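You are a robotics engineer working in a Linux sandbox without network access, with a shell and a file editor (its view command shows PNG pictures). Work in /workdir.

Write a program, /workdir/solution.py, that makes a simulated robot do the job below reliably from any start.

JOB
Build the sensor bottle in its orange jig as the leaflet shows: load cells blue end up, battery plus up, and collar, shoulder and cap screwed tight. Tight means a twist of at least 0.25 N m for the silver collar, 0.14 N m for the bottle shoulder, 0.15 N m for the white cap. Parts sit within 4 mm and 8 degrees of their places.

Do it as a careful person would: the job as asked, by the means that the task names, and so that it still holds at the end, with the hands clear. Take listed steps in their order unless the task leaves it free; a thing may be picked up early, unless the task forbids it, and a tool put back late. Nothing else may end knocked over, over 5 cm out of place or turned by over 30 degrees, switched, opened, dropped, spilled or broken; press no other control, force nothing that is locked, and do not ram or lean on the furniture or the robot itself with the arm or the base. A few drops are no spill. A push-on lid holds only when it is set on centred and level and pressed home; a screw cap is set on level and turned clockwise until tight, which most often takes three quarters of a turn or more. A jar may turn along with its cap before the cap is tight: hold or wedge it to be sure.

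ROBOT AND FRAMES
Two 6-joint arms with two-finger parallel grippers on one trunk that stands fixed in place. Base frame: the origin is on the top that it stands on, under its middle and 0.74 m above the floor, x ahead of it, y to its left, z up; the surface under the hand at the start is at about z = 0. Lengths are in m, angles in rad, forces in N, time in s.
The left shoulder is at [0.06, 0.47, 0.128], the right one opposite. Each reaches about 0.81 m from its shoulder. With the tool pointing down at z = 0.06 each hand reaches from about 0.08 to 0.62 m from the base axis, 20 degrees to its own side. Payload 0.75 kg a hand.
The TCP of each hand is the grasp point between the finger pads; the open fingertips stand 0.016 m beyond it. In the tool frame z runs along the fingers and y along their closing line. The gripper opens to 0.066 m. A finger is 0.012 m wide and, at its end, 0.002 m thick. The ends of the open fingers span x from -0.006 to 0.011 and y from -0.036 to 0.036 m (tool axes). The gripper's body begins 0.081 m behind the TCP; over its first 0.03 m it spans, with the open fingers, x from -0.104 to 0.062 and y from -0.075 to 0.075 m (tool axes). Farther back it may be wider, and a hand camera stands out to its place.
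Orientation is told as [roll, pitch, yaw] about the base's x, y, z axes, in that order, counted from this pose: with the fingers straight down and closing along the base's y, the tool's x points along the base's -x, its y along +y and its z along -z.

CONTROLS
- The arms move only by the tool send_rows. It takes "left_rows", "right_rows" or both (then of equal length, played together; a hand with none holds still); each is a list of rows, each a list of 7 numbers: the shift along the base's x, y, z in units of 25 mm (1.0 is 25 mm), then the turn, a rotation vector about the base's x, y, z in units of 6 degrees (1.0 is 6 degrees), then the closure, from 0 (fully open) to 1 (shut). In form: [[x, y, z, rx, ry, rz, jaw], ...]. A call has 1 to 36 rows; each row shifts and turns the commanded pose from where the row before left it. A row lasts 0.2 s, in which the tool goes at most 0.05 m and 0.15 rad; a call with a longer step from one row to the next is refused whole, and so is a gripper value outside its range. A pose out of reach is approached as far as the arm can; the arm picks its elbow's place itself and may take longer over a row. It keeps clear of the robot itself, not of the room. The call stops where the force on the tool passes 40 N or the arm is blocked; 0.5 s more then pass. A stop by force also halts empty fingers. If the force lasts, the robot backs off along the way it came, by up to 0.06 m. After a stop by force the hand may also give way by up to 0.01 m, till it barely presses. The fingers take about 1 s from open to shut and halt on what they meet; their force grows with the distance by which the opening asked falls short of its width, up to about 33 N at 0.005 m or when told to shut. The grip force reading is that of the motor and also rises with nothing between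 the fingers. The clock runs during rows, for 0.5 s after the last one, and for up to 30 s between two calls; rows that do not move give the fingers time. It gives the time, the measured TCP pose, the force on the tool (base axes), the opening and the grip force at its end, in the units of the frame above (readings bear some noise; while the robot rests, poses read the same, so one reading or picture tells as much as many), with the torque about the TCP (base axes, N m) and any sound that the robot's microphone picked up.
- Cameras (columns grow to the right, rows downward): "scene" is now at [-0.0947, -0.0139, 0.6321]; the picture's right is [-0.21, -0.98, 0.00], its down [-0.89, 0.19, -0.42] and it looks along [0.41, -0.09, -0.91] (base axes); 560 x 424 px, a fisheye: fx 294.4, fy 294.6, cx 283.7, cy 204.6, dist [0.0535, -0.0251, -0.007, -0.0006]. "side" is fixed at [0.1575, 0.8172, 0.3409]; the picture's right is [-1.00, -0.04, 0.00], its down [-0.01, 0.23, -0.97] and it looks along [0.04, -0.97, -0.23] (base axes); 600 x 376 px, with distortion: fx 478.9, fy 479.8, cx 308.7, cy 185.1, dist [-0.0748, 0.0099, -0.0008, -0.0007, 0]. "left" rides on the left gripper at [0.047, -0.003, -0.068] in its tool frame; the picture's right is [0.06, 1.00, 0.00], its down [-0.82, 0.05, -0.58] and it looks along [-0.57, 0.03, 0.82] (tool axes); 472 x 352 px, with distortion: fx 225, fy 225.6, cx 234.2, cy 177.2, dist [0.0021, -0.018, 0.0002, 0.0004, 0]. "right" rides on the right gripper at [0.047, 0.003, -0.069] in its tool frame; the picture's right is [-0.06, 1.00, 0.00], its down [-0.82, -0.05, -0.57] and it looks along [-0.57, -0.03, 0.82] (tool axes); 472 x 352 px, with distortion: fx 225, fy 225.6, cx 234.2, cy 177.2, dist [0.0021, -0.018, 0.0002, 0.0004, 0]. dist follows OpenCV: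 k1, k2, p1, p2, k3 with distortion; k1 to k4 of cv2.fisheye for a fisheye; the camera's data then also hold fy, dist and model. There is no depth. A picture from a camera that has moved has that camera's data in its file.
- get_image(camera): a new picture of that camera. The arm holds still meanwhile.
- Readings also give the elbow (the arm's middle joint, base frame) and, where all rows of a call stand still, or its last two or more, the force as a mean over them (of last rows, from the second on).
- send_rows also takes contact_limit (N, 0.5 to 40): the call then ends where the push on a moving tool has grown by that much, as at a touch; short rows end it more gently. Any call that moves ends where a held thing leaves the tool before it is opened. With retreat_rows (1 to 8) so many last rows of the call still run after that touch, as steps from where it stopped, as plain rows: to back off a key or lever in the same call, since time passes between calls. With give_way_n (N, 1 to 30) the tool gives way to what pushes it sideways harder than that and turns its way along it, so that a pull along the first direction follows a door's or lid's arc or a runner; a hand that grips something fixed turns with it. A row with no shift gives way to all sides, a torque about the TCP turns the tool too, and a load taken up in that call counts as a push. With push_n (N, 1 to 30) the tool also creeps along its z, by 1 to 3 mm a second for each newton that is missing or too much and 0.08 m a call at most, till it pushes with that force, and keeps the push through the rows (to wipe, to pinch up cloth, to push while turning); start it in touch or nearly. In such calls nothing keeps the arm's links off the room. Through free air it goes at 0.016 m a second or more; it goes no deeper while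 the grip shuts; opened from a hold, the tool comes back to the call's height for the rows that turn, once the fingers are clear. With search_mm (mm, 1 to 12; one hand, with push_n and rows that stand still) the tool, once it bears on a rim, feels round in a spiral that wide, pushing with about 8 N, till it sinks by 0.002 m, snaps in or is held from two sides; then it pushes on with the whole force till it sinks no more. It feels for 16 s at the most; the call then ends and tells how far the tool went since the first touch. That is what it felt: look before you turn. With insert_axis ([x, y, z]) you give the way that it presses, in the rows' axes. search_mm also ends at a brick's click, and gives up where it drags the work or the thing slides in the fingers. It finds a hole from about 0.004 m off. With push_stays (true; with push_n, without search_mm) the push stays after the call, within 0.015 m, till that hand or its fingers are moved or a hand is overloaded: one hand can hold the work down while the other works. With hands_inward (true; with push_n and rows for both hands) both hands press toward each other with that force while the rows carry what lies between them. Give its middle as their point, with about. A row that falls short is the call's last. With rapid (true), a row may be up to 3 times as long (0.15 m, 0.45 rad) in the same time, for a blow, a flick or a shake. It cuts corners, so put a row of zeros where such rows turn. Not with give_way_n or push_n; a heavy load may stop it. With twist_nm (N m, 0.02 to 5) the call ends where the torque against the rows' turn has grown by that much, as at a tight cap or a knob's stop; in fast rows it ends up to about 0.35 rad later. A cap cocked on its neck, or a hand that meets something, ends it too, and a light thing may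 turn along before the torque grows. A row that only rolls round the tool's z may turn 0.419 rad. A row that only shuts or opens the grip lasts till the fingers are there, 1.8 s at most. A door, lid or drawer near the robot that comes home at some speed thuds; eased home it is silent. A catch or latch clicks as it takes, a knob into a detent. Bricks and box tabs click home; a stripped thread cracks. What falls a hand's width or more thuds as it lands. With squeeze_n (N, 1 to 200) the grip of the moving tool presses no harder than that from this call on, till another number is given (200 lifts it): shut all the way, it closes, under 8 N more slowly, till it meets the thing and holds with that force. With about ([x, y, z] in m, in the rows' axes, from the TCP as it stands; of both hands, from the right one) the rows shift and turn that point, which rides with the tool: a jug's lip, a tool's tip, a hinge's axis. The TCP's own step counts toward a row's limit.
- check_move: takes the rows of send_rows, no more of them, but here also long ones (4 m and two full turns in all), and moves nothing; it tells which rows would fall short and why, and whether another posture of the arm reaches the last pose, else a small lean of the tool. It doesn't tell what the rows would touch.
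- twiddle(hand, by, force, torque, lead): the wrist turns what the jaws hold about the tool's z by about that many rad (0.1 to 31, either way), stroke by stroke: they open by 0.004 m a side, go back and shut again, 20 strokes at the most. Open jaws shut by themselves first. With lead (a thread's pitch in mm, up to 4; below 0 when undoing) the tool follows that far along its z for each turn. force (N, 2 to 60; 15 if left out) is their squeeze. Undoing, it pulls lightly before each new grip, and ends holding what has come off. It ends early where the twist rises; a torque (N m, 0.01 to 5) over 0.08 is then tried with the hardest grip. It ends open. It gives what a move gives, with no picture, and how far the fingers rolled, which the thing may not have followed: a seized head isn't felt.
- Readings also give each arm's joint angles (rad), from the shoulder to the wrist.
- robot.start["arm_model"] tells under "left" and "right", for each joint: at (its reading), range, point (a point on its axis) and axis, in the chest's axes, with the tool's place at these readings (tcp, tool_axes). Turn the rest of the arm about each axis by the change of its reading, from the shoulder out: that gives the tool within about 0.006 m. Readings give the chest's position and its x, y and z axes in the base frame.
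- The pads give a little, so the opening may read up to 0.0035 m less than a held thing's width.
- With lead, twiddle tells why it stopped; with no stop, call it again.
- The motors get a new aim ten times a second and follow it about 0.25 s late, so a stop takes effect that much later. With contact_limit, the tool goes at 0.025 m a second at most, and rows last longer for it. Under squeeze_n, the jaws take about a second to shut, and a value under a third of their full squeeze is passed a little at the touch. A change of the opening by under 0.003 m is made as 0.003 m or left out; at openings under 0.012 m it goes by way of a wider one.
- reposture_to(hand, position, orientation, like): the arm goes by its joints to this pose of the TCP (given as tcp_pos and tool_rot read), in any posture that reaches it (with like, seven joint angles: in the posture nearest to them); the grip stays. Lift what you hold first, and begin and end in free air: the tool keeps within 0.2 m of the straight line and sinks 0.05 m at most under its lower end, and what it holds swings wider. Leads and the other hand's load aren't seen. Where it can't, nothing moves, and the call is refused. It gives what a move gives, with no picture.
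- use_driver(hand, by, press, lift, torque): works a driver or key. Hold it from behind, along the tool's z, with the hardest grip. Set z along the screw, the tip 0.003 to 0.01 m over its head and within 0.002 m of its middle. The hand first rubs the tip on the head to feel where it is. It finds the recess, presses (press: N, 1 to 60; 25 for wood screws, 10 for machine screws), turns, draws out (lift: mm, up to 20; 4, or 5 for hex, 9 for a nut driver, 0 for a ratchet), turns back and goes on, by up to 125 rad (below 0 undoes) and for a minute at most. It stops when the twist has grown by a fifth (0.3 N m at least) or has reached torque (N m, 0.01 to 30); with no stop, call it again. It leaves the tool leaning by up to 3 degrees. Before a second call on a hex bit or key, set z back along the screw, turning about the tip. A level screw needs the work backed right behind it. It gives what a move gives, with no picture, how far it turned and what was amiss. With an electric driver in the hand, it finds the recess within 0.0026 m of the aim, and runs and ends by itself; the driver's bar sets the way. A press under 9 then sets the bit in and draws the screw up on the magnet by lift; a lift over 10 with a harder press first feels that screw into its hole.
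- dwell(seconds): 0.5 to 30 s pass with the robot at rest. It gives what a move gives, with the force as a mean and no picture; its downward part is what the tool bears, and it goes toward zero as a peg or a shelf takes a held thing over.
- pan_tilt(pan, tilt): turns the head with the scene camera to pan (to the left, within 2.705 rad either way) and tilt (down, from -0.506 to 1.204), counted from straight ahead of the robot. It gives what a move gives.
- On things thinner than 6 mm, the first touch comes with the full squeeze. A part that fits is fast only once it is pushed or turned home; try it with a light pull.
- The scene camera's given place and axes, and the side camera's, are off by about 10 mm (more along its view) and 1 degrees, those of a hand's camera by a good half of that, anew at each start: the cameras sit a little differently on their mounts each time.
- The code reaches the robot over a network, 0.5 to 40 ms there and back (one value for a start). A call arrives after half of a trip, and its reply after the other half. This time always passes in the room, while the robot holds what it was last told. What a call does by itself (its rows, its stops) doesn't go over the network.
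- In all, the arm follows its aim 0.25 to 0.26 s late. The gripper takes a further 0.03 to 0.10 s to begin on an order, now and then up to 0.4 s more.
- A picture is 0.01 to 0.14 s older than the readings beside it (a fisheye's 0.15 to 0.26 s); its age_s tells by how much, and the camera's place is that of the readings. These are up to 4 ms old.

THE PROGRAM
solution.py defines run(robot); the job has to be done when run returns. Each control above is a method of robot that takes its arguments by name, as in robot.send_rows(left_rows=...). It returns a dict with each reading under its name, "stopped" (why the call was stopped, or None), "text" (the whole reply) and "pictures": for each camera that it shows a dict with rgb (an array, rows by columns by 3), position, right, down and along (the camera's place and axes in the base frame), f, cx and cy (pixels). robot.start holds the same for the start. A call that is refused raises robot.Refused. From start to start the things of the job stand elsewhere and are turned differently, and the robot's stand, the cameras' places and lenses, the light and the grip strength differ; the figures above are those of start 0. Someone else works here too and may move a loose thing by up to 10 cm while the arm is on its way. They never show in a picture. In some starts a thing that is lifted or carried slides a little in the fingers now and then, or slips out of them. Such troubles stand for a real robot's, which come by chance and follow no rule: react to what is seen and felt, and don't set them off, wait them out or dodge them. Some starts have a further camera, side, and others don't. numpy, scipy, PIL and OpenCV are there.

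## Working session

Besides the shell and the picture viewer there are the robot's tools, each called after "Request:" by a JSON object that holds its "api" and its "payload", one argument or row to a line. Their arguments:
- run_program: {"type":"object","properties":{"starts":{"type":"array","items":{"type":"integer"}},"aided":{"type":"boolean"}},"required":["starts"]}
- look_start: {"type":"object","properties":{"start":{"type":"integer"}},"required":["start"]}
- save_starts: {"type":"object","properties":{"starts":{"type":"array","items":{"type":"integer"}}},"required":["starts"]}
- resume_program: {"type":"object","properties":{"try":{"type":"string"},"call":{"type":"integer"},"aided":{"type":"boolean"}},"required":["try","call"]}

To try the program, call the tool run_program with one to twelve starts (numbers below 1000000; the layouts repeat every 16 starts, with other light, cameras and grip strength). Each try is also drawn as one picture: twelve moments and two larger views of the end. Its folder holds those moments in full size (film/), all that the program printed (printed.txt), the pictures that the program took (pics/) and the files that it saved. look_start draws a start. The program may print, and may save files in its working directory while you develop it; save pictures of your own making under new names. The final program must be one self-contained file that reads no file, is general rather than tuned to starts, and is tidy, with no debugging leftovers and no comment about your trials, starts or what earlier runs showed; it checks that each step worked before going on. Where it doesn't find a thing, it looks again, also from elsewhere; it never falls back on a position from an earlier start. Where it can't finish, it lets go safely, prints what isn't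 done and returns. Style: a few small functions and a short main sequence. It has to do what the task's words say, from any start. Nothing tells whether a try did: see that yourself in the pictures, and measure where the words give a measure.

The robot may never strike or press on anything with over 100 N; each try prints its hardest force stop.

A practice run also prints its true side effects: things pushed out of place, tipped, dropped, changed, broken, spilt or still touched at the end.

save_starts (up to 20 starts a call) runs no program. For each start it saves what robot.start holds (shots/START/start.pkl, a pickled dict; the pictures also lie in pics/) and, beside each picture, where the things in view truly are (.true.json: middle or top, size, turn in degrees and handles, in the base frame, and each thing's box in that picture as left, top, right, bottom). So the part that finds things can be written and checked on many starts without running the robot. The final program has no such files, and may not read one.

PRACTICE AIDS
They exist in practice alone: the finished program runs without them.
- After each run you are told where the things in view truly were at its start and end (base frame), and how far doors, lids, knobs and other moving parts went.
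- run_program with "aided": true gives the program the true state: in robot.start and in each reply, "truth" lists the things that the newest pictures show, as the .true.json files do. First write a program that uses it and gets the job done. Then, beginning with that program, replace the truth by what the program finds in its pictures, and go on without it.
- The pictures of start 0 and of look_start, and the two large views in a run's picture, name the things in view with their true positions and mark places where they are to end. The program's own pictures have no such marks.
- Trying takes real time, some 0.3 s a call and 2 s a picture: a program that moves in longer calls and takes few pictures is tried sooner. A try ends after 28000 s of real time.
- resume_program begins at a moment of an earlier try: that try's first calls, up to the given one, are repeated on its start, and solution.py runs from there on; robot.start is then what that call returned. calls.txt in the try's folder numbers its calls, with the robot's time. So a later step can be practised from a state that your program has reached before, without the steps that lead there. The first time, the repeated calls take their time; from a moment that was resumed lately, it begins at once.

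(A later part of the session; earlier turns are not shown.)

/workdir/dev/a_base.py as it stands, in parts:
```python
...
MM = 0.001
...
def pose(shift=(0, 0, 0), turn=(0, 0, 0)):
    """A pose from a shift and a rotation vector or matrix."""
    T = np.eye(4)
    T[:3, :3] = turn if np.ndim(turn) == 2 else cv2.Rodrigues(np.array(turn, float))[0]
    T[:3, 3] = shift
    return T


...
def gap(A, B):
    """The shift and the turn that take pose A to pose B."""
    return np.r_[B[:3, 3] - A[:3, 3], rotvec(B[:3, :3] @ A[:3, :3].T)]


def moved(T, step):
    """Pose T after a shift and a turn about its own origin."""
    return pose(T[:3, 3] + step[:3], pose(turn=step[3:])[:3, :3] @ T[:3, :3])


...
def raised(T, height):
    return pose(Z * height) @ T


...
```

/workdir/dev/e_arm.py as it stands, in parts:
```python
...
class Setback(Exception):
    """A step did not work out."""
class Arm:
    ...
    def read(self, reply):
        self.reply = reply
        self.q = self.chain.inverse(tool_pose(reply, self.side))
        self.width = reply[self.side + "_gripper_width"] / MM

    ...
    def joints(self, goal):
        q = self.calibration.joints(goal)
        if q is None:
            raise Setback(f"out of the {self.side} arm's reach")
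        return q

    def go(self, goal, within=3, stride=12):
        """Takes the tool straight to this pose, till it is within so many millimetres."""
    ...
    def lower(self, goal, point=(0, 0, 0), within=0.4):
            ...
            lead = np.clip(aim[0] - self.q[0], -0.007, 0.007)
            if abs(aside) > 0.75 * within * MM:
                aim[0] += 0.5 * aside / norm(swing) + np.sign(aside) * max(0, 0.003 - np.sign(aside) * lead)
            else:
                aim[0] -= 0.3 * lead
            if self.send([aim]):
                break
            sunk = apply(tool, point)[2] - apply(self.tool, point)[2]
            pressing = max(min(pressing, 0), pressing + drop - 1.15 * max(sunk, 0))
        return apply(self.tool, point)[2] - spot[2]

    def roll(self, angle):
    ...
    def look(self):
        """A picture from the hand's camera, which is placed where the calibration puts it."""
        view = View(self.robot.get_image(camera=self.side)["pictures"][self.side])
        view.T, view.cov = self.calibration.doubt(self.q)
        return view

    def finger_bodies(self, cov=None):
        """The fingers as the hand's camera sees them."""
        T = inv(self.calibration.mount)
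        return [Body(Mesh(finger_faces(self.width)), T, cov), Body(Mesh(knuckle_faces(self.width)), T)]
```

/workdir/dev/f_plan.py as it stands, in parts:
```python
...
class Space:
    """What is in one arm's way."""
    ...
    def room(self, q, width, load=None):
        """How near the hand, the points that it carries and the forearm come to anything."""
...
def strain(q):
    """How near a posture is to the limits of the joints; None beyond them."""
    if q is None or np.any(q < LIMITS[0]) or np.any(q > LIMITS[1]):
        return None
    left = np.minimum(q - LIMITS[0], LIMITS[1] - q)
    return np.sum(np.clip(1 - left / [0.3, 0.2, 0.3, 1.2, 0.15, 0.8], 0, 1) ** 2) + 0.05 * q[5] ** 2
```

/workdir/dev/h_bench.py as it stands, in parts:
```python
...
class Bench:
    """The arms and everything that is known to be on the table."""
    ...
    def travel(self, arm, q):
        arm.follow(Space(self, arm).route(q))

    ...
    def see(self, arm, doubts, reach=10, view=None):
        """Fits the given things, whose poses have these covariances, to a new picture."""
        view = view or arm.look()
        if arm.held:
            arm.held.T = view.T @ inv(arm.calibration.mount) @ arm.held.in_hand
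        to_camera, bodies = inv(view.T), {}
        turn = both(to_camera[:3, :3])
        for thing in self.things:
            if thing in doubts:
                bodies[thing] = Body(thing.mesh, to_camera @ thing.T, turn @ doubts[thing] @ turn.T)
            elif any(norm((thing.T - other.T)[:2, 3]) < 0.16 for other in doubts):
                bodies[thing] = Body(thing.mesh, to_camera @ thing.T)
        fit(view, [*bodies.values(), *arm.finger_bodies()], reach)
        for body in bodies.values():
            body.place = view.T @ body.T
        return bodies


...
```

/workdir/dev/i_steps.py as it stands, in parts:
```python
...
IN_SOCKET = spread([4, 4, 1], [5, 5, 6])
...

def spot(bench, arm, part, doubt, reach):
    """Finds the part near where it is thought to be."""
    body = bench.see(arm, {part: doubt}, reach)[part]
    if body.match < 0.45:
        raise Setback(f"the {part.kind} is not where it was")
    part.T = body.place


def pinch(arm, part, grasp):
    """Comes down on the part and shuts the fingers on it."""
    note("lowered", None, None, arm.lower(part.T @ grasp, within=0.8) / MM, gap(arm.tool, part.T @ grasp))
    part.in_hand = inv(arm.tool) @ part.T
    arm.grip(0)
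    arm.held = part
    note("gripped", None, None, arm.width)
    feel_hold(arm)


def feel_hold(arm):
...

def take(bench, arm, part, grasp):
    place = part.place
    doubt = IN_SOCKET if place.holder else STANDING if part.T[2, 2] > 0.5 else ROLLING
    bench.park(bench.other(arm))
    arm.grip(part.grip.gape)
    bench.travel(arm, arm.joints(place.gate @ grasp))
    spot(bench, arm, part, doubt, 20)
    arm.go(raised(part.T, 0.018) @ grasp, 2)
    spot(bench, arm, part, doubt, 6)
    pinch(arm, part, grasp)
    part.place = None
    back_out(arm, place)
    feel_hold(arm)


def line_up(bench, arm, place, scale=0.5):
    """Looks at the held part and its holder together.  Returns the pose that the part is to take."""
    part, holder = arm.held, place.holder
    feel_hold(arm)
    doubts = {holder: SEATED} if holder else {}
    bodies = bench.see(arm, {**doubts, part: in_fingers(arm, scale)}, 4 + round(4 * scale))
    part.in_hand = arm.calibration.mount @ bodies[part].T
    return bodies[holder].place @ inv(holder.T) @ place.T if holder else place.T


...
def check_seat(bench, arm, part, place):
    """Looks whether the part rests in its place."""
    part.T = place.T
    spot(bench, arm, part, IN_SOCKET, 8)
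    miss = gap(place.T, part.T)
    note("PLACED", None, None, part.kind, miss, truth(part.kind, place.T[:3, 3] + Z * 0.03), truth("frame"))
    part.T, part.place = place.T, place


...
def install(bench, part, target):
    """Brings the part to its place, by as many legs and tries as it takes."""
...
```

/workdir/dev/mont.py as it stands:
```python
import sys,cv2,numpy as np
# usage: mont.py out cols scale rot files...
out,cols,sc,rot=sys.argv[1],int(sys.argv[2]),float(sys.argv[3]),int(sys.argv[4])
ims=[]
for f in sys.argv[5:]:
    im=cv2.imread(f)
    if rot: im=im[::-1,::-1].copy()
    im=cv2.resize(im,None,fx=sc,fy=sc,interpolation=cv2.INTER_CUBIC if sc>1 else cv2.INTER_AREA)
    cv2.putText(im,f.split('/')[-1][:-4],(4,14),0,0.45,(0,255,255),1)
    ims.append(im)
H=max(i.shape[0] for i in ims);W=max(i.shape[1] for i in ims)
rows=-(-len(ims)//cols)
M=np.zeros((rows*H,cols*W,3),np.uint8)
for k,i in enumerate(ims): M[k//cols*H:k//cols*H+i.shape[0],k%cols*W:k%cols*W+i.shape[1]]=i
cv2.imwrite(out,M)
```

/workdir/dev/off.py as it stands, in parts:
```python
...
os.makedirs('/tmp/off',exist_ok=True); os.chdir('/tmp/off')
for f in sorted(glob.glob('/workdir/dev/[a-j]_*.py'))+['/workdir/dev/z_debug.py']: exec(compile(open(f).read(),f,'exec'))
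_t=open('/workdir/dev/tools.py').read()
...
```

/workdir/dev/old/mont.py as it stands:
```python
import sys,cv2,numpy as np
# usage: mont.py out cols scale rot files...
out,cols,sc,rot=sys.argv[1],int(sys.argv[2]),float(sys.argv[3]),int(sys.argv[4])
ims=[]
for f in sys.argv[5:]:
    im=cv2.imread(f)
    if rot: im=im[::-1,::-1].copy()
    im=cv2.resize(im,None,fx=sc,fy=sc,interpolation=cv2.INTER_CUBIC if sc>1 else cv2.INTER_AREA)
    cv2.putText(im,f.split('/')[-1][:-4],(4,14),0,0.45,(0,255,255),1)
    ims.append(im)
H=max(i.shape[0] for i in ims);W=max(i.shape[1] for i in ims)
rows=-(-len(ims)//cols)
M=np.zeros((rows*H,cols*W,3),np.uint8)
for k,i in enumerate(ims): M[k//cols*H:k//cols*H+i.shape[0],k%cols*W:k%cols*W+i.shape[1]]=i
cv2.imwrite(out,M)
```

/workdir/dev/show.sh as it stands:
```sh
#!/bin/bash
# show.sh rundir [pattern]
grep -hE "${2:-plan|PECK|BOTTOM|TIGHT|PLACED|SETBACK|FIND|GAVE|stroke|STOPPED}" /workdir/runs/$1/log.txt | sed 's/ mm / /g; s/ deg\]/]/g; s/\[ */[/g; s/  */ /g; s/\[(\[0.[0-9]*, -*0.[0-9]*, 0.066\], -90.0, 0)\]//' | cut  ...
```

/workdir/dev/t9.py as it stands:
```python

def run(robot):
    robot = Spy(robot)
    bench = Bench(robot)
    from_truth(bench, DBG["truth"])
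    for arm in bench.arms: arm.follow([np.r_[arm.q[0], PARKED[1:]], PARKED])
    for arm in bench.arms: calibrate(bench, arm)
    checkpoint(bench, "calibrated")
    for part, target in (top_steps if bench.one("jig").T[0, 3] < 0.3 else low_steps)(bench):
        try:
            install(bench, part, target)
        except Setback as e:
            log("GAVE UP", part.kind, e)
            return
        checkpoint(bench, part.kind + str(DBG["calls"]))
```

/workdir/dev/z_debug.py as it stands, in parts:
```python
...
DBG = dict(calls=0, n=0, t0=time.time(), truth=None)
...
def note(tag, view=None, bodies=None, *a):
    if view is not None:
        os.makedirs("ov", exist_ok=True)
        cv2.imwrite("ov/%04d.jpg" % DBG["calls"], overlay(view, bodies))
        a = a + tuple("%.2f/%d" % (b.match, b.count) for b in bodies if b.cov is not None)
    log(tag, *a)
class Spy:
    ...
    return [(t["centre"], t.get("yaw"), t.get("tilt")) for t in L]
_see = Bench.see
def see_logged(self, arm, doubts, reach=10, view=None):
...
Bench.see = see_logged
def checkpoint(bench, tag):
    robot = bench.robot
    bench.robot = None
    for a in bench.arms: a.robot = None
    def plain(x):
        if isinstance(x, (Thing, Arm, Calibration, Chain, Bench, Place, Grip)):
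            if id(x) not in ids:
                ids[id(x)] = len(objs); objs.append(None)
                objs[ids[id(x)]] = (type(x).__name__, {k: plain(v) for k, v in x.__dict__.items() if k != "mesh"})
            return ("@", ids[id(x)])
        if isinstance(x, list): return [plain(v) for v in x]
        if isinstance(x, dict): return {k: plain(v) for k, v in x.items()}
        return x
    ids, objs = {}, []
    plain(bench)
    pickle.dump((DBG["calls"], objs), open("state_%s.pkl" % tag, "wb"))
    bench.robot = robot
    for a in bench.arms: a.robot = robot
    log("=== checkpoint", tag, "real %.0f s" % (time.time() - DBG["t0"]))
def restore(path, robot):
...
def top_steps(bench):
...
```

```bash
cd /workdir; dev/show.sh 037_start2; echo; dev/show.sh 037_start3
```

```text
 25 plan collar 0.13 left w50 t0 -> direct
 65 PECK collar height 0.2 [[0.9 -0.9 0.2] [-1.6 -0.7 -0.4]] [1.9, -5.9, 13.9]
 66 BOTTOM [[0.2 0.3 0.3] [0.3 0.3 -0.4]]
 71 PLACED collar [[0.8 0.2 0.8] [-0. -1.7 -0.1]] [([0.255, 0.08, 0.138], -117.0, 0)] 
 118 stroke collar [16 11 13 14 13 13 11 22 15 13 12 14 12 17 13 14 14 11 14 14 13 10 14 16 12 16 15 17 15 15 14 16 14 16] [255.3 80.5 122.4] [255.1 81.9 148.6]
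 173 stroke collar [16 18 12 13 9 12 15 12 11 14 12 15 13 13 10 15 20 14 12 17 11 14 15 12 10 11 13 15 15 15 13 16 18] [255.5 80.7 121.2] [254.3 82.8 147.9]
 231 stroke collar [12 13 16 15 17 18 12 16 15 14 14 19 18 17 14 17 15 14 11 22 16 11 15 15 16 12 15 16 16 12 14 14 13] [255.1 80.7 119.6] [255.6 81.2 144.8]
 271 stroke collar [8 16 10 13 13 15 9 16 12 14 16 22 25 33 36 39 42 40 47 50] [255.2 80.7 119.4] [255.4 80.6 146.6]
 275 TIGHT collar [255.2 80.4 117.8] [([0.255, 0.08, 0.132], -117.0, 0)] 
 275 plan board 1.06 left w31 t0 -> direct
 329 PECK board height -2.5 [[1. 0.1 -2.5] [-2. -0.7 -0. ]] [1.8, -3.1, 18.0]
 330 BOTTOM [[3. 0.2 -1.1] [-2. -0.8 -0.2]]
 337 PLACED board [[1.7 0.8 -0.5] [-3. -3.5 -1.4]] [([0.255, 0.081, 0.148], 24.0, 0)] 
 337 plan battery 0.63 right w24 t20 -> direct
 371 PECK battery height 11.3 [[1.6 0.7 11.3] [0.9 -0.6 0. ]] [2.9, 4.6, 8.1]
 391 PECK battery height 1.2 [[-1.3 -0.1 1.2] [0.4 -0.3 0.1]] [-2.7, -8.5, 4.4]
 392 BOTTOM [[0.7 0.7 1.4] [0.2 -0. -0.1]]
 402 PLACED battery [[-0.5 0.6 1. ] [-0.4 0.7 -0. ]] [([0.255, 0.081, 0.153], -75.0, 0)] 
 402 plan shoulder 2.45 right w26 t74 -> [140 -40] up
 405 SETBACK the shoulder is not where it was
 409 FIND shoulder [([0.159, -0.324, 0.025], -63.0, 109)]
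 409 plan shoulder 2.45 right w26 t74 -> [140 -40] up
 412 SETBACK the shoulder is not where it was
 416 FIND shoulder [([0.159, -0.324, 0.025], -63.0, 109)]
 416 plan shoulder 2.45 right w26 t74 -> [140 -40] up
 451 PECK shoulder height 0.7 [[-2.5 4.4 0.7] [0.9 0.5 -0.2]] [-3.8, 1.4, 14.8]
 452 BOTTOM [[0.5 1.3 1.2] [-1.5 -1.9 -0.3]]
 460 SETBACK the shoulder is not where it was
 460 GAVE UP shoulder the shoulder is not where it was

 25 plan weight 0.32 right w14 t10 -> direct
 76 PECK weight height 7.4 [[0.1 -0.3 7.4] [-0.3 -0.1 -0.1]] [1.0, 0.9, 1.1]
 77 BOTTOM [[0.3 0.6 7.2] [0. -0.1 -0. ]]
 85 PLACED weight [[0.7 -0.3 -0. ] [0.3 -0.1 0.1]] [([0.305, -0.121, 0.082], -71.0, 0)] 
 85 plan cell 2.96 left w12 t22 -> [305 -103] up
 114 PECK cell height 4.0 [[-0.5 -0.5 4. ] [0.1 0.3 0.3]] [5.6, -11.4, 2.0]
 115 BOTTOM [[-0.4 -1.6 3.7] [-0.6 0.1 -0.2]]
 124 PLACED cell [[0.1 -1.2 0. ] [-1. -0.5 0.6]] [([0.304, -0.103, 0.058], -90.0, 0)] 
 124 plan cell 0.80 right w12 t-12 -> direct
 130 SETBACK the cell is not where it was
 134 FIND cell [([0.304, -0.103, 0.058], -90.0, 0)]
 134 GAVE UP cell lost
```

```bash
cd /workdir; awk '$1>=402' runs/037_start2/log.txt | grep see | cut -c1-200;  awk '$1>=124' runs/037_start3/log.txt | grep see | cut -c1-200; python dev/mont.py /tmp/m.png 3 0.55 0 runs/037_start2/ov/{0330,0405,0419,0460}.jpg $(ls runs/037_start3/ov/* | tail -2)
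```

```text
 402 see battery [[-0.5  0.6  1. ] mm [-0.4  0.7 -0. ] deg] 0.99/99
 405 see shoulder [[-0.3  3.5  0.4] mm [-0.   0.  -7.9] deg] 0.24/55
 412 see shoulder [[1.2 0.2 0.2] mm [ 0.1 -0.1  3.7] deg] 0.18/38
 419 see shoulder [[-1.2  6.5  1.3] mm [ -0.3   0.7 -15.8] deg] 0.48/107
 421 see shoulder [[0.1 0.6 1.4] mm [-0.2  0.4 -1.7] deg] 0.92/197
 433 see shoulder [[ 2.  -1.3 -0.9] mm [-1.9 -1.3 -0. ] deg] 0.56/132
 435 see shoulder [[ 0.3 -0.4 -0.1] mm [-0.4 -0.2 -0. ] deg] 0.61/144
 452 see shoulder [[ 2.9 -3.1  0.5] mm [-2.4 -2.3 -0.1] deg] 0.53/129
 460 see shoulder [[ 0.9 -0.6  0.1] mm [-4.3 -3.8 -1.4] deg] 0.38/85
 124 see cell [[ 0.1 -1.2  0. ] mm [-1.  -0.5  0.6] deg] 1.00/71
 128 see cell [[-0.5  1.1  0.2] mm [ 0.1 -0.6  0.8] deg] 0.90/35
 130 see cell [[0. 0. 0.] mm [0. 0. 0.] deg] 0.00/0
```

View /tmp/m.png

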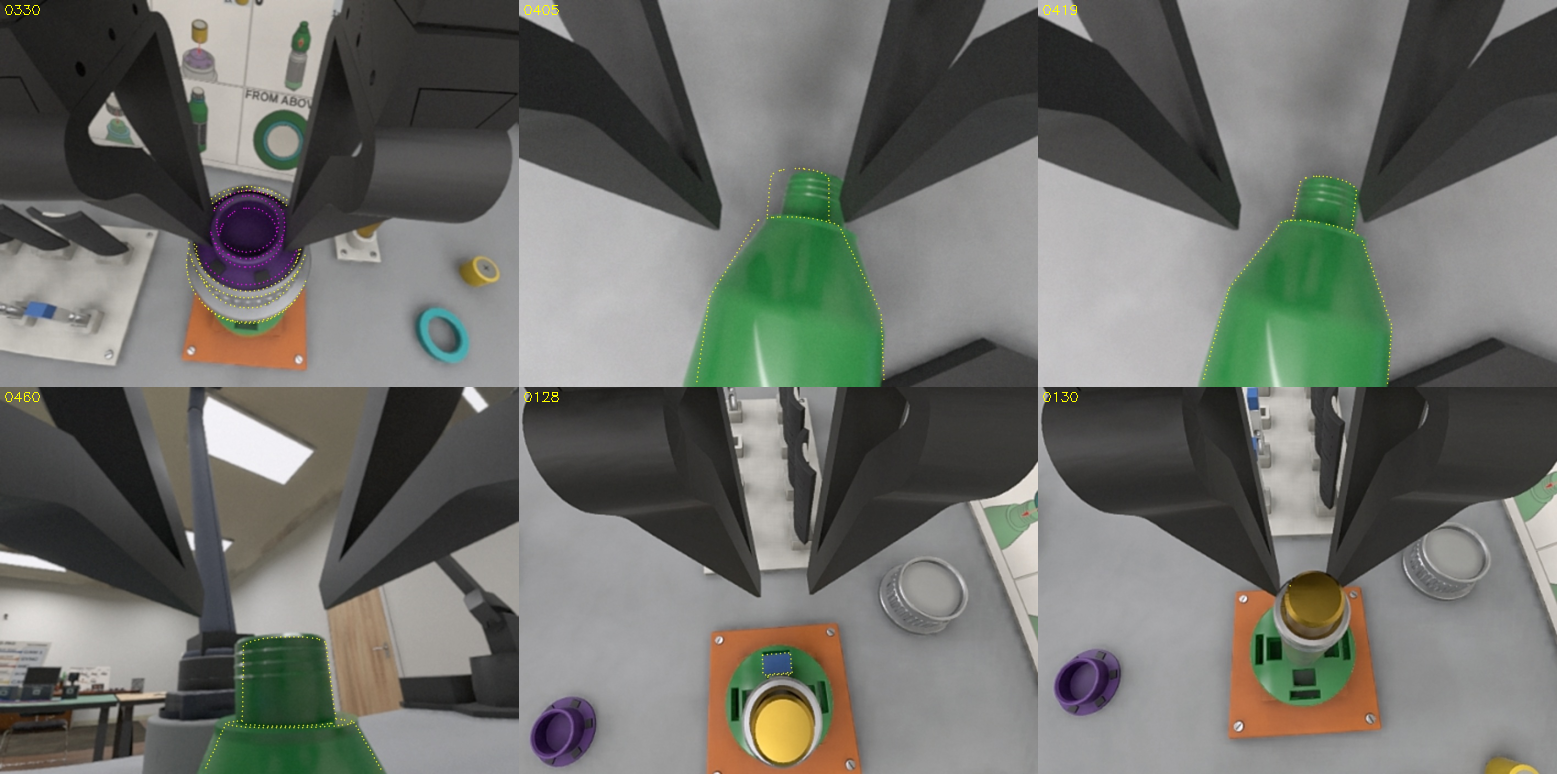

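```bash
cd /workdir/dev; python - <<'E'
s=open('i_steps.py').read()
i,j=s.index('def spot('),s.index('def pinch(')
s=s[:i]+'''def spot(bench, arm, part, doubt, reach):
    """Finds the part near where it is thought to be.  If it does not fit there, tries round about."""
    view, thought, best = arm.look(), part.T, None
    rng = np.random.default_rng(0)
    for step in [np.zeros(6), *rng.multivariate_normal(np.zeros(6), doubt * (reach / 12) ** 2, reach)]:
        part.T = moved(thought, step)
        body = bench.see(arm, {part: doubt}, reach, view)[part]
        best = max(best or body, body, key=lambda body: body.match * body.count)
        if best.match > 0.8:
            break
    part.T = best.place
    body = bench.see(arm, {part: doubt}, 4, view)[part]
    note("spot", view, [body, *arm.finger_bodies()], part.kind, gap(thought, body.place))
    part.T = body.place if body.match > 0.45 else thought
    return body.match > 0.45


'''+s[j:]
s=s.replace('''    bench.travel(arm, arm.joints(place.gate @ grasp))
    spot(bench, arm, part, doubt, 20)
    arm.go(raised(part.T, 0.018) @ grasp, 2)
    spot(bench, arm, part, doubt, 6)
''','''    bench.travel(arm, lookout(bench, arm, place.gate @ grasp))
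    if not spot(bench, arm, part, doubt, 20):
        raise Setback(f"the {part.kind} is not where it was")
    arm.go(raised(part.T, 0.018) @ grasp, 2)
    spot(bench, arm, part, doubt, 6)
''')
s=s.replace('''def take(''','''def lookout(bench, arm, tool):
    """A posture a little behind this pose of the tool, as far as there is room."""
    space = Space(bench, arm)
    for back in (0.04, 0.02):
        q = arm.calibration.joints(tool @ pose(-Z * back))
        if strain(q) is not None and space.room(q, arm.width) > 8 * MM:
            return q
    return arm.joints(tool)


def take(''')
s=s.replace('''    part.T = place.T
    spot(bench, arm, part, IN_SOCKET, 8)
''','''    part.T = place.T
    if place.holder and not spot(bench, arm, part, IN_SOCKET, 6):
        raise Setback(f"the {part.kind} is not in its place")
''')
s=s.replace('''    part.in_hand = arm.calibration.mount @ bodies[part].T
    return bodies''','''    note("line_up", bodies[part].view, [*bodies.values(), *arm.finger_bodies()], *[x for t, b in bodies.items() if b.cov is not None for x in (t.kind, gap(b.view.T @ b.prior, b.place))])
    part.in_hand = arm.calibration.mount @ bodies[part].T
    return bodies''')
open('i_steps.py','w').write(s)
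s=open('h_bench.py').read()
s=s.replace("            body.place = view.T @ body.T\n","            body.place = view.T @ body.T\n            body.view = view  # dev\n")
open('h_bench.py','w').write(s)
s=open('z_debug.py').read()
i,j=s.index('_see = Bench.see'),s.index('def checkpoint(')
s=s[:i]+s[j:]
open('z_debug.py','w').write(s)
s=open('e_arm.py').read()
s=s.replace('''            pressing = max(min(pressing, 0), pressing + drop - 1.15 * max(sunk, 0))
''','''            pressing = max(min(pressing, 0), pressing + drop - 1.15 * max(sunk, 0))
            note("   step", None, None, "h %.1f drop %.1f sunk %.1f pressing %.1f fz %.1f" % (-miss[2] / MM - sunk / MM, drop / MM, sunk / MM, pressing / MM, self.reply[self.side + "_force"][2]))
''')
open('e_arm.py','w').write(s)
E
cat > t6.py <<'E'

def run(robot):
    robot = Spy(robot)
    bench = restore("/workdir/runs/037_start2/state_battery402.pkl", robot)
    for part, target in top_steps(bench):
        if part.kind in ("collar", "board", "battery"):
            continue
        install(bench, part, target)
        checkpoint(bench, part.kind + str(DBG["calls"]))
E
./build.sh z_debug.py t9.py; cd ..; python dev/dry.py 2; dev/build.sh z_debug.py t6.py
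```

```text
dry run ended 538
```

Request:
{"api": "resume_program", "payload": {
  "try": "037_start2",
  "call": 402,
  "aided": true
}}

```text
start 2: the program crashed; ended at 1004 s after 566 calls; force stops 0; side effects: none; picture: runs/038_start2/film.png
truly, at the start (base frame, m): load cell middle [0.225, 0.378, 0.038], turned 0.0 degrees; black grip pad middle [0.281, 0.378, 0.051], turned 180.0 degrees; load cell middle [0.225, 0.323, 0.038], turned 0.0 degrees; black grip pad middle [0.281, 0.322, 0.051], turned 180.0 degrees; load cell middle [0.225, 0.268, 0.038], turned 0.0 degrees; black grip pad middle [0.281, 0.268, 0.051], turned 180.0 degrees; load cell middle [0.225, 0.213, 0.038], turned 0.0 degrees; black grip pad middle [0.281, 0.212, 0.051], turned 180.0 degrees; brass weight middle [0.32, -0.025, 0.062], turned -90.0 degrees; purple sensor board middle [0.089, -0.09, 0.007], turned -52.0 degrees; yellow battery middle [0.294, -0.14, 0.011], turned -60.0 degrees; teal light ring middle [0.237, -0.089, 0.005], turned 83.0 degrees; silver collar middle [0.129, 0.051, 0.015], turned -132.0 degrees; bottle shoulder middle [0.159, -0.324, 0.025], turned -63.0 degrees; white cap middle [0.452, -0.103, 0.009], turned 63.0 degrees; oscilloscope time knob middle [0.504, -0.486, 0.115], turned to 0.0 degrees (shut 0.0, open 270.0)
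truly, at the end (base frame, m): load cell middle [0.225, 0.378, 0.038], turned 0.0 degrees; black grip pad middle [0.281, 0.378, 0.051], turned 180.0 degrees; load cell middle [0.225, 0.323, 0.038], turned 0.0 degrees; black grip pad middle [0.281, 0.322, 0.051], turned 180.0 degrees; load cell middle [0.225, 0.268, 0.038], turned 0.0 degrees; black grip pad middle [0.281, 0.268, 0.051], turned 180.0 degrees; load cell middle [0.225, 0.213, 0.038], turned 0.0 degrees; black grip pad middle [0.281, 0.212, 0.051], turned 180.0 degrees; brass weight middle [0.32, -0.025, 0.062], turned -90.0 degrees; purple sensor board middle [0.255, 0.079, 0.147], turned 17.0 degrees; yellow battery middle [0.256, 0.079, 0.153], turned -82.0 degrees; teal light ring middle [0.255, 0.08, 0.186], turned 35.0 degrees; silver collar middle [0.255, 0.08, 0.132], turned -117.0 degrees; bottle shoulder middle [0.255, 0.08, 0.163], turned 36.0 degrees; white cap middle [0.255, 0.08, 0.205], turned 136.0 degrees; oscilloscope time knob middle [0.504, -0.486, 0.115], turned to 0.0 degrees (shut 0.0, open 270.0)
truly, parts that move: oscilloscope time knob turns from 0 (shut) to 270 (open) degrees: 0 at the start, 0 to 0 on the way, 0 at the end; oscilloscope scale knob turns from 0 (shut) to 270 (open) degrees: 0 at the start, 0 to 0 on the way, 0 at the end; oscilloscope level knob turns from 0 (shut) to 270 (open) degrees: 0 at the start, 0 to 0 on the way, 0 at the end; oscilloscope power button slides from 0 (shut) to 2 (open) mm: -0 at the start, -0 to -0 on the way, -0 at the end
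Traceback (most recent call last):
  File "solution.py", line 1268, in install
    carry(bench, part, Planner(bench, part).first_leg(target))
    ~~~~~^^^^^^^^^^^^^^^^^^^^^^^^^^^^^^^^^^^^^^^^^^^^^^^^^^^^^
  File "solution.py", line 1246, in carry
    put(bench, leg.arm, leg.place)
    ~~~^^^^^^^^^^^^^^^^^^^^^^^^^^^
  File "solution.py", line 1222, in put
    raise Setback(f"the {part.kind} does not go into its place")
<run_path>.Setback: the cap does not go into its place

During handling of the above exception, another exception occurred:

Traceback (most recent call last):
  File "solution.py", line 1460, in run
    install(bench, part, target)
    ~~~~~~~^^^^^^^^^^^^^^^^^^^^^
  File "solution.py", line 1274, in install
    recover(bench, part)
    ~~~~~~~^^^^^^^^^^^^^
  File "solution.py", line 1260, in recover
    find(bench, part)
    ~~~~^^^^^^^^^^^^^
  File "solution.py", line 1451, in find
    else: raise Setback("lost")
          ^^^^^^^^^^^^^^^^^^^^^
<run_path>.Setback: lost
```

```bash
cd /workdir; dev/show.sh 038_start2 "plan|PECK|BOTTOM|TIGHT|PLACED|SETBACK|FIND|GAVE|stroke|STOPPED|spot|line_up|gripped"
```

```text
 402 plan shoulder 2.45 right w26 t74 -> [140 -40] up
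 405 spot shoulder [[-1.5 7.1 2.1] [-0.4 0.7 -17.7]] 0.98/161
 407 spot shoulder [[0.4 0.2 0.9] [-0.1 1. 0.2]] 0.90/192
 416 gripped 25.70
 419 line_up shoulder [[2. -1.2 -1.7] [-2. -1.2 -0.2]] 0.55/126
 424 line_up shoulder [[0.2 -0.3 -0.1] [-0.4 -0.1 -0. ]] 0.58/125
 446 PECK shoulder height 2.2 [[-2. 1.9 2.2] [0.8 0.6 -0.2]] [0.6, 1.9, 12.5]
 447 line_up shoulder [[1.4 -1.2 0.2] [-1. -1.3 -0. ]] 0.58/128
 447 BOTTOM [[-0.6 0.7 2.4] [-0.2 -0.7 -0.2]]
 454 PLACED shoulder [[0. 0. 0.] [0. 0. 0.]] [([0.138, -0.035, 0.041], 17.0, 3)] 
 454 plan shoulder 0.10 left w26 t0 -> direct
 459 spot shoulder [[-1.8 4.3 -0.6] [-0.3 -0.3 -0. ]] 0.93/111
 464 spot shoulder [[-0.1 -0.3 0.7] [-0.1 0.2 0.2]] 0.66/93
 474 gripped 25.70
 477 line_up collar [[0.8 0.8 0. ] [0. -0. -0.]] shoulder [[-1.3 1.7 -0.3] [1.2 0.9 -0. ]] 0.86/39 0.68/93
 479 line_up collar [[0.9 0.6 0.1] [-0. -0. -0.]] shoulder [[0.1 0.1 -0.1] [0.1 -0. 0. ]] 0.87/49 0.65/89
 500 PECK shoulder height 2.4 [[-0. -0.8 2.4] [-0.7 -0.5 -0.1]] [-0.1, 1.0, 6.5]
 501 line_up collar [[-0.1 1.1 -0.1] [-0. -0. 0.]] shoulder [[-0.8 1.2 -0.1] [1. 0.7 0. ]] 0.88/42 0.61/85
 501 BOTTOM [[0.2 -0.2 2.4] [0.4 0.2 -0.1]]
 509 spot shoulder [[0.8 0.3 1.5] [0.5 0.4 3.9]] 0.63/68
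 509 PLACED shoulder [[0.8 0.3 1.5] [0.5 0.4 3.9]] [([0.255, 0.08, 0.169], 29.0, 0)] 
 512 spot shoulder [[-0.1 1.1 2.2] [-0.6 0. 0. ]] 0.65/90
 515 gripped 25.70
 548 stroke shoulder [16 12 16 14 14 15 18 14 14 16 14 15 18 14 17 10 13 16 13 13 13 13 17 16 17 12 13 16 16 13 14 13 14] [254.9 81.1 129.2] [256.3 83.2 206. ]
 557 spot shoulder [[-0.4 -0.7 -1.1] [0.1 0.1 -0. ]] 0.70/86
 566 gripped 25.70
 599 stroke shoulder [16 14 9 19 14 13 13 20 14 16 16 14 15 13 16 12 15 14 12 16 14 18 12 15 16 16 13 17 15 18 11 14 13] [254.5 80.4 128.1] [255.5 84.1 206.1]
 608 spot shoulder [[0.8 -0.4 -0.8] [0.6 -0.2 0.1]] 0.58/82
 618 gripped 25.70
 630 stroke shoulder [11 9 12 15 17 13 11 18 32 28 35 39] [255.3 80. 127.3] [256.6 81.6 204. ]
 636 spot shoulder [[1. 0.5 -2.1] [0.2 -0.7 -0.1]] 0.69/91
 636 TIGHT shoulder [256.3 80.6 125.2] [([0.255, 0.08, 0.163], 35.0, 0)] [([0.255, 0.08, 0.066], -91.0, 0)]
 636 plan ring 1.20 left w42 t10 -> direct
 639 spot ring [[1. -0.1 -1.4] [0. -0.2 -0. ]] 0.90/149
 644 spot ring [[-0.1 0.1 0.6] [0. -0.6 -0. ]] 0.95/199
 658 gripped 40.40
 661 line_up ring [[-0.9 -1.1 -0.8] [-0.4 -0.3 0.5]] shoulder [[0.6 0.2 -0.2] [0. -0.1 -0. ]] 0.97/175 0.68/75
 664 line_up ring [[0. -0.1 -0.1] [-0.2 -0.2 -0. ]] shoulder [[0.8 -0.1 -0.4] [-0.1 -0.2 -0. ]] 0.97/187 0.70/80
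 692 PECK ring height -1.4 [[1.1 0.4 -1.4] [-2.3 -1.2 -0.3]] [1.3, -3.5, 15.0]
 693 line_up ring [[0. -0. -0.2] [0.5 0.2 0. ]] shoulder [[0.8 0.7 -0.3] [-0. -0.1 0. ]] 0.92/99 0.76/121
 693 BOTTOM [[1. -0.4 -1.6] [-1.9 -1. -0.3]]
 701 spot ring [[1.4 0.1 -1.8] [-1.2 1.6 -1.2]] 0.94/98
 701 PLACED ring [[1.4 0.1 -1.8] [-1.2 1.6 -1.2]] [([0.256, 0.081, 0.186], 38.0, 0)] [([0.255, 0.08, 0.066], -91.0, 0)]
 701 plan cap 1.63 right w34 t30 -> direct
 705 spot cap [[0.7 -1.4 1.8] [0.1 -0.7 0. ]] 0.92/110
 708 spot cap [[0.7 -0.5 -0.4] [0.4 -1.2 -0.1]] 0.75/119
 717 gripped 32.90
 720 line_up cap [[0.7 -0.5 1.1] [0.3 0.3 -0. ]] shoulder [[-1.4 -0.9 0. ] [0. -0.1 0. ]] 0.54/85 0.67/57
 724 line_up cap [[0. 0.3 -0.1] [-0.3 -0. 0. ]] shoulder [[-1.1 -0.6 0.2] [-0.1 0. -0. ]] 0.68/98 0.67/88
 738 PECK cap height 3.5 [[-0.1 0.1 3.5] [0.6 -0.2 -0. ]] [-2.6, -6.4, 6.2]
 741 line_up cap [[0.1 -0.1 0.2] [1.6 0. -0.1]] shoulder [[-1.6 -1.2 0.2] [-0.2 0. 0. ]] 0.68/93 0.69/89
 753 PECK cap height 3.9 [[-0.2 -0.1 3.9] [0.7 -0.3 -0. ]] [-1.4, -6.0, 3.8]
 755 line_up cap [[-0. 0.1 0.1] [1.3 0. -0.1]] shoulder [[0.2 -0.7 -0.1] [0.1 0. -0. ]] 0.72/98 0.01/11
 770 PECK cap height 4.1 [[-0.6 0.4 4.1] [1. -0.2 -0.1]] [-0.9, -2.1, 7.2]
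 772 line_up cap [[-0. 0.2 -0.1] [0.9 -0. -0.1]] shoulder [[-1.3 -0.7 0.1] [-0.2 -0.1 0. ]] 0.69/89 0.66/87
 792 PECK cap height 3.6 [[0.3 0.1 3.6] [0.9 -0.1 -0.1]] [-2.2, -8.1, 4.0]
 797 line_up cap [[-0. -0.3 0.3] [0.7 0.2 -0.1]] shoulder [[-1.5 -0.1 0.3] [-0.1 0. -0. ]] 0.60/86 0.61/82
 810 PECK cap height 3.7 [[0.1 -0.3 3.7] [0.8 -0.2 -0.1]] [-0.2, -0.4, 8.3]
 812 line_up cap [[-0. -0.3 0.3] [-0.1 0.3 -0.1]] shoulder [[-0.7 -0.4 0.2] [-0.1 0. -0. ]] 0.63/95 0.62/84
 822 PECK cap height 4.2 [[0.2 -0.3 4.2] [0.5 0.2 -0.3]] [-4.7, -8.6, 6.6]
 827 line_up cap [[-0.1 -0.3 0.2] [-0.2 0.1 -0. ]] shoulder [[-1.2 -0.5 0.4] [-0.2 -0. -0. ]] 0.61/92 0.65/80
 849 PECK cap height 4.2 [[0.4 1.4 4.2] [1.1 -0.2 -0.2]] [0.0, 2.0, 8.2]
 851 line_up cap [[-0.1 0. -0. ] [-0.7 0.3 -0.1]] shoulder [[0.8 1.2 1. ] [-0.4 0.3 -0.1]] 0.66/99 0.60/78
 860 PECK cap height 9.9 [[0.4 0.1 9.9] [1.1 -0.7 0.3]] [3.6, 6.7, 11.5]
 863 line_up cap [[-0.5 -0.6 0.4] [-1.1 0.1 -0.1]] shoulder [[-1.4 -0.2 0.2] [-0.1 0. 0. ]] 0.71/112 0.64/87
 871 PECK cap height 11.0 [[-0.6 1. 11. ] [1.1 -0.3 0. ]] [1.5, 3.4, 10.7]
 876 line_up cap [[0. 0.1 -0.1] [-1.4 -0.2 0.1]] shoulder [[-1.6 -0.6 0.2] [-0.1 -0. -0. ]] 0.79/99 0.68/82
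 891 PECK cap height 4.4 [[-0.1 0.5 4.4] [0.8 -0.2 -0. ]] [1.1, -0.4, 10.8]
 896 line_up cap [[-0. -0.2 0.1] [-0.1 -0.2 0.1]] shoulder [[-1.2 -0.6 0.2] [-0.1 0. 0. ]] 0.63/81 0.60/83
 905 PECK cap height 4.4 [[0. -0.5 4.4] [1.1 -0.3 -0.2]] [1.2, 6.4, 10.3]
 910 line_up cap [[-0.1 -0.1 0. ] [-1.1 0.1 0. ]] shoulder [[0.7 0.7 0. ] [0. 0.1 -0. ]] 0.73/92 0.26/25
 935 PECK cap height 13.3 [[0.6 1.4 13.3] [2. -0.2 -0.4]] [2.1, 8.4, 8.0]
 939 line_up cap [[0. 0.1 -0.1] [-0.8 0.1 0. ]] shoulder [[-1. -1. 0.2] [-0.2 -0.1 -0. ]] 0.74/90 0.65/87
 948 PECK cap height 4.4 [[-1.1 -0. 4.4] [1. -0.4 0.2]] [-0.1, -1.2, 6.6]
 953 line_up cap [[0.4 0.7 -0.4] [0.6 -0.1 0.1]] shoulder [[-1.1 -1.1 0.4] [-0.2 0.1 0. ]] 0.71/88 0.66/90
 963 PECK cap height 3.6 [[0.5 0.6 3.6] [0.7 -0.2 0.1]] [-2.8, -3.4, 10.2]
 963 SETBACK the cap does not go into its place
 968 FIND cap [([0.255, 0.08, 0.205], 136.0, 0)]
```

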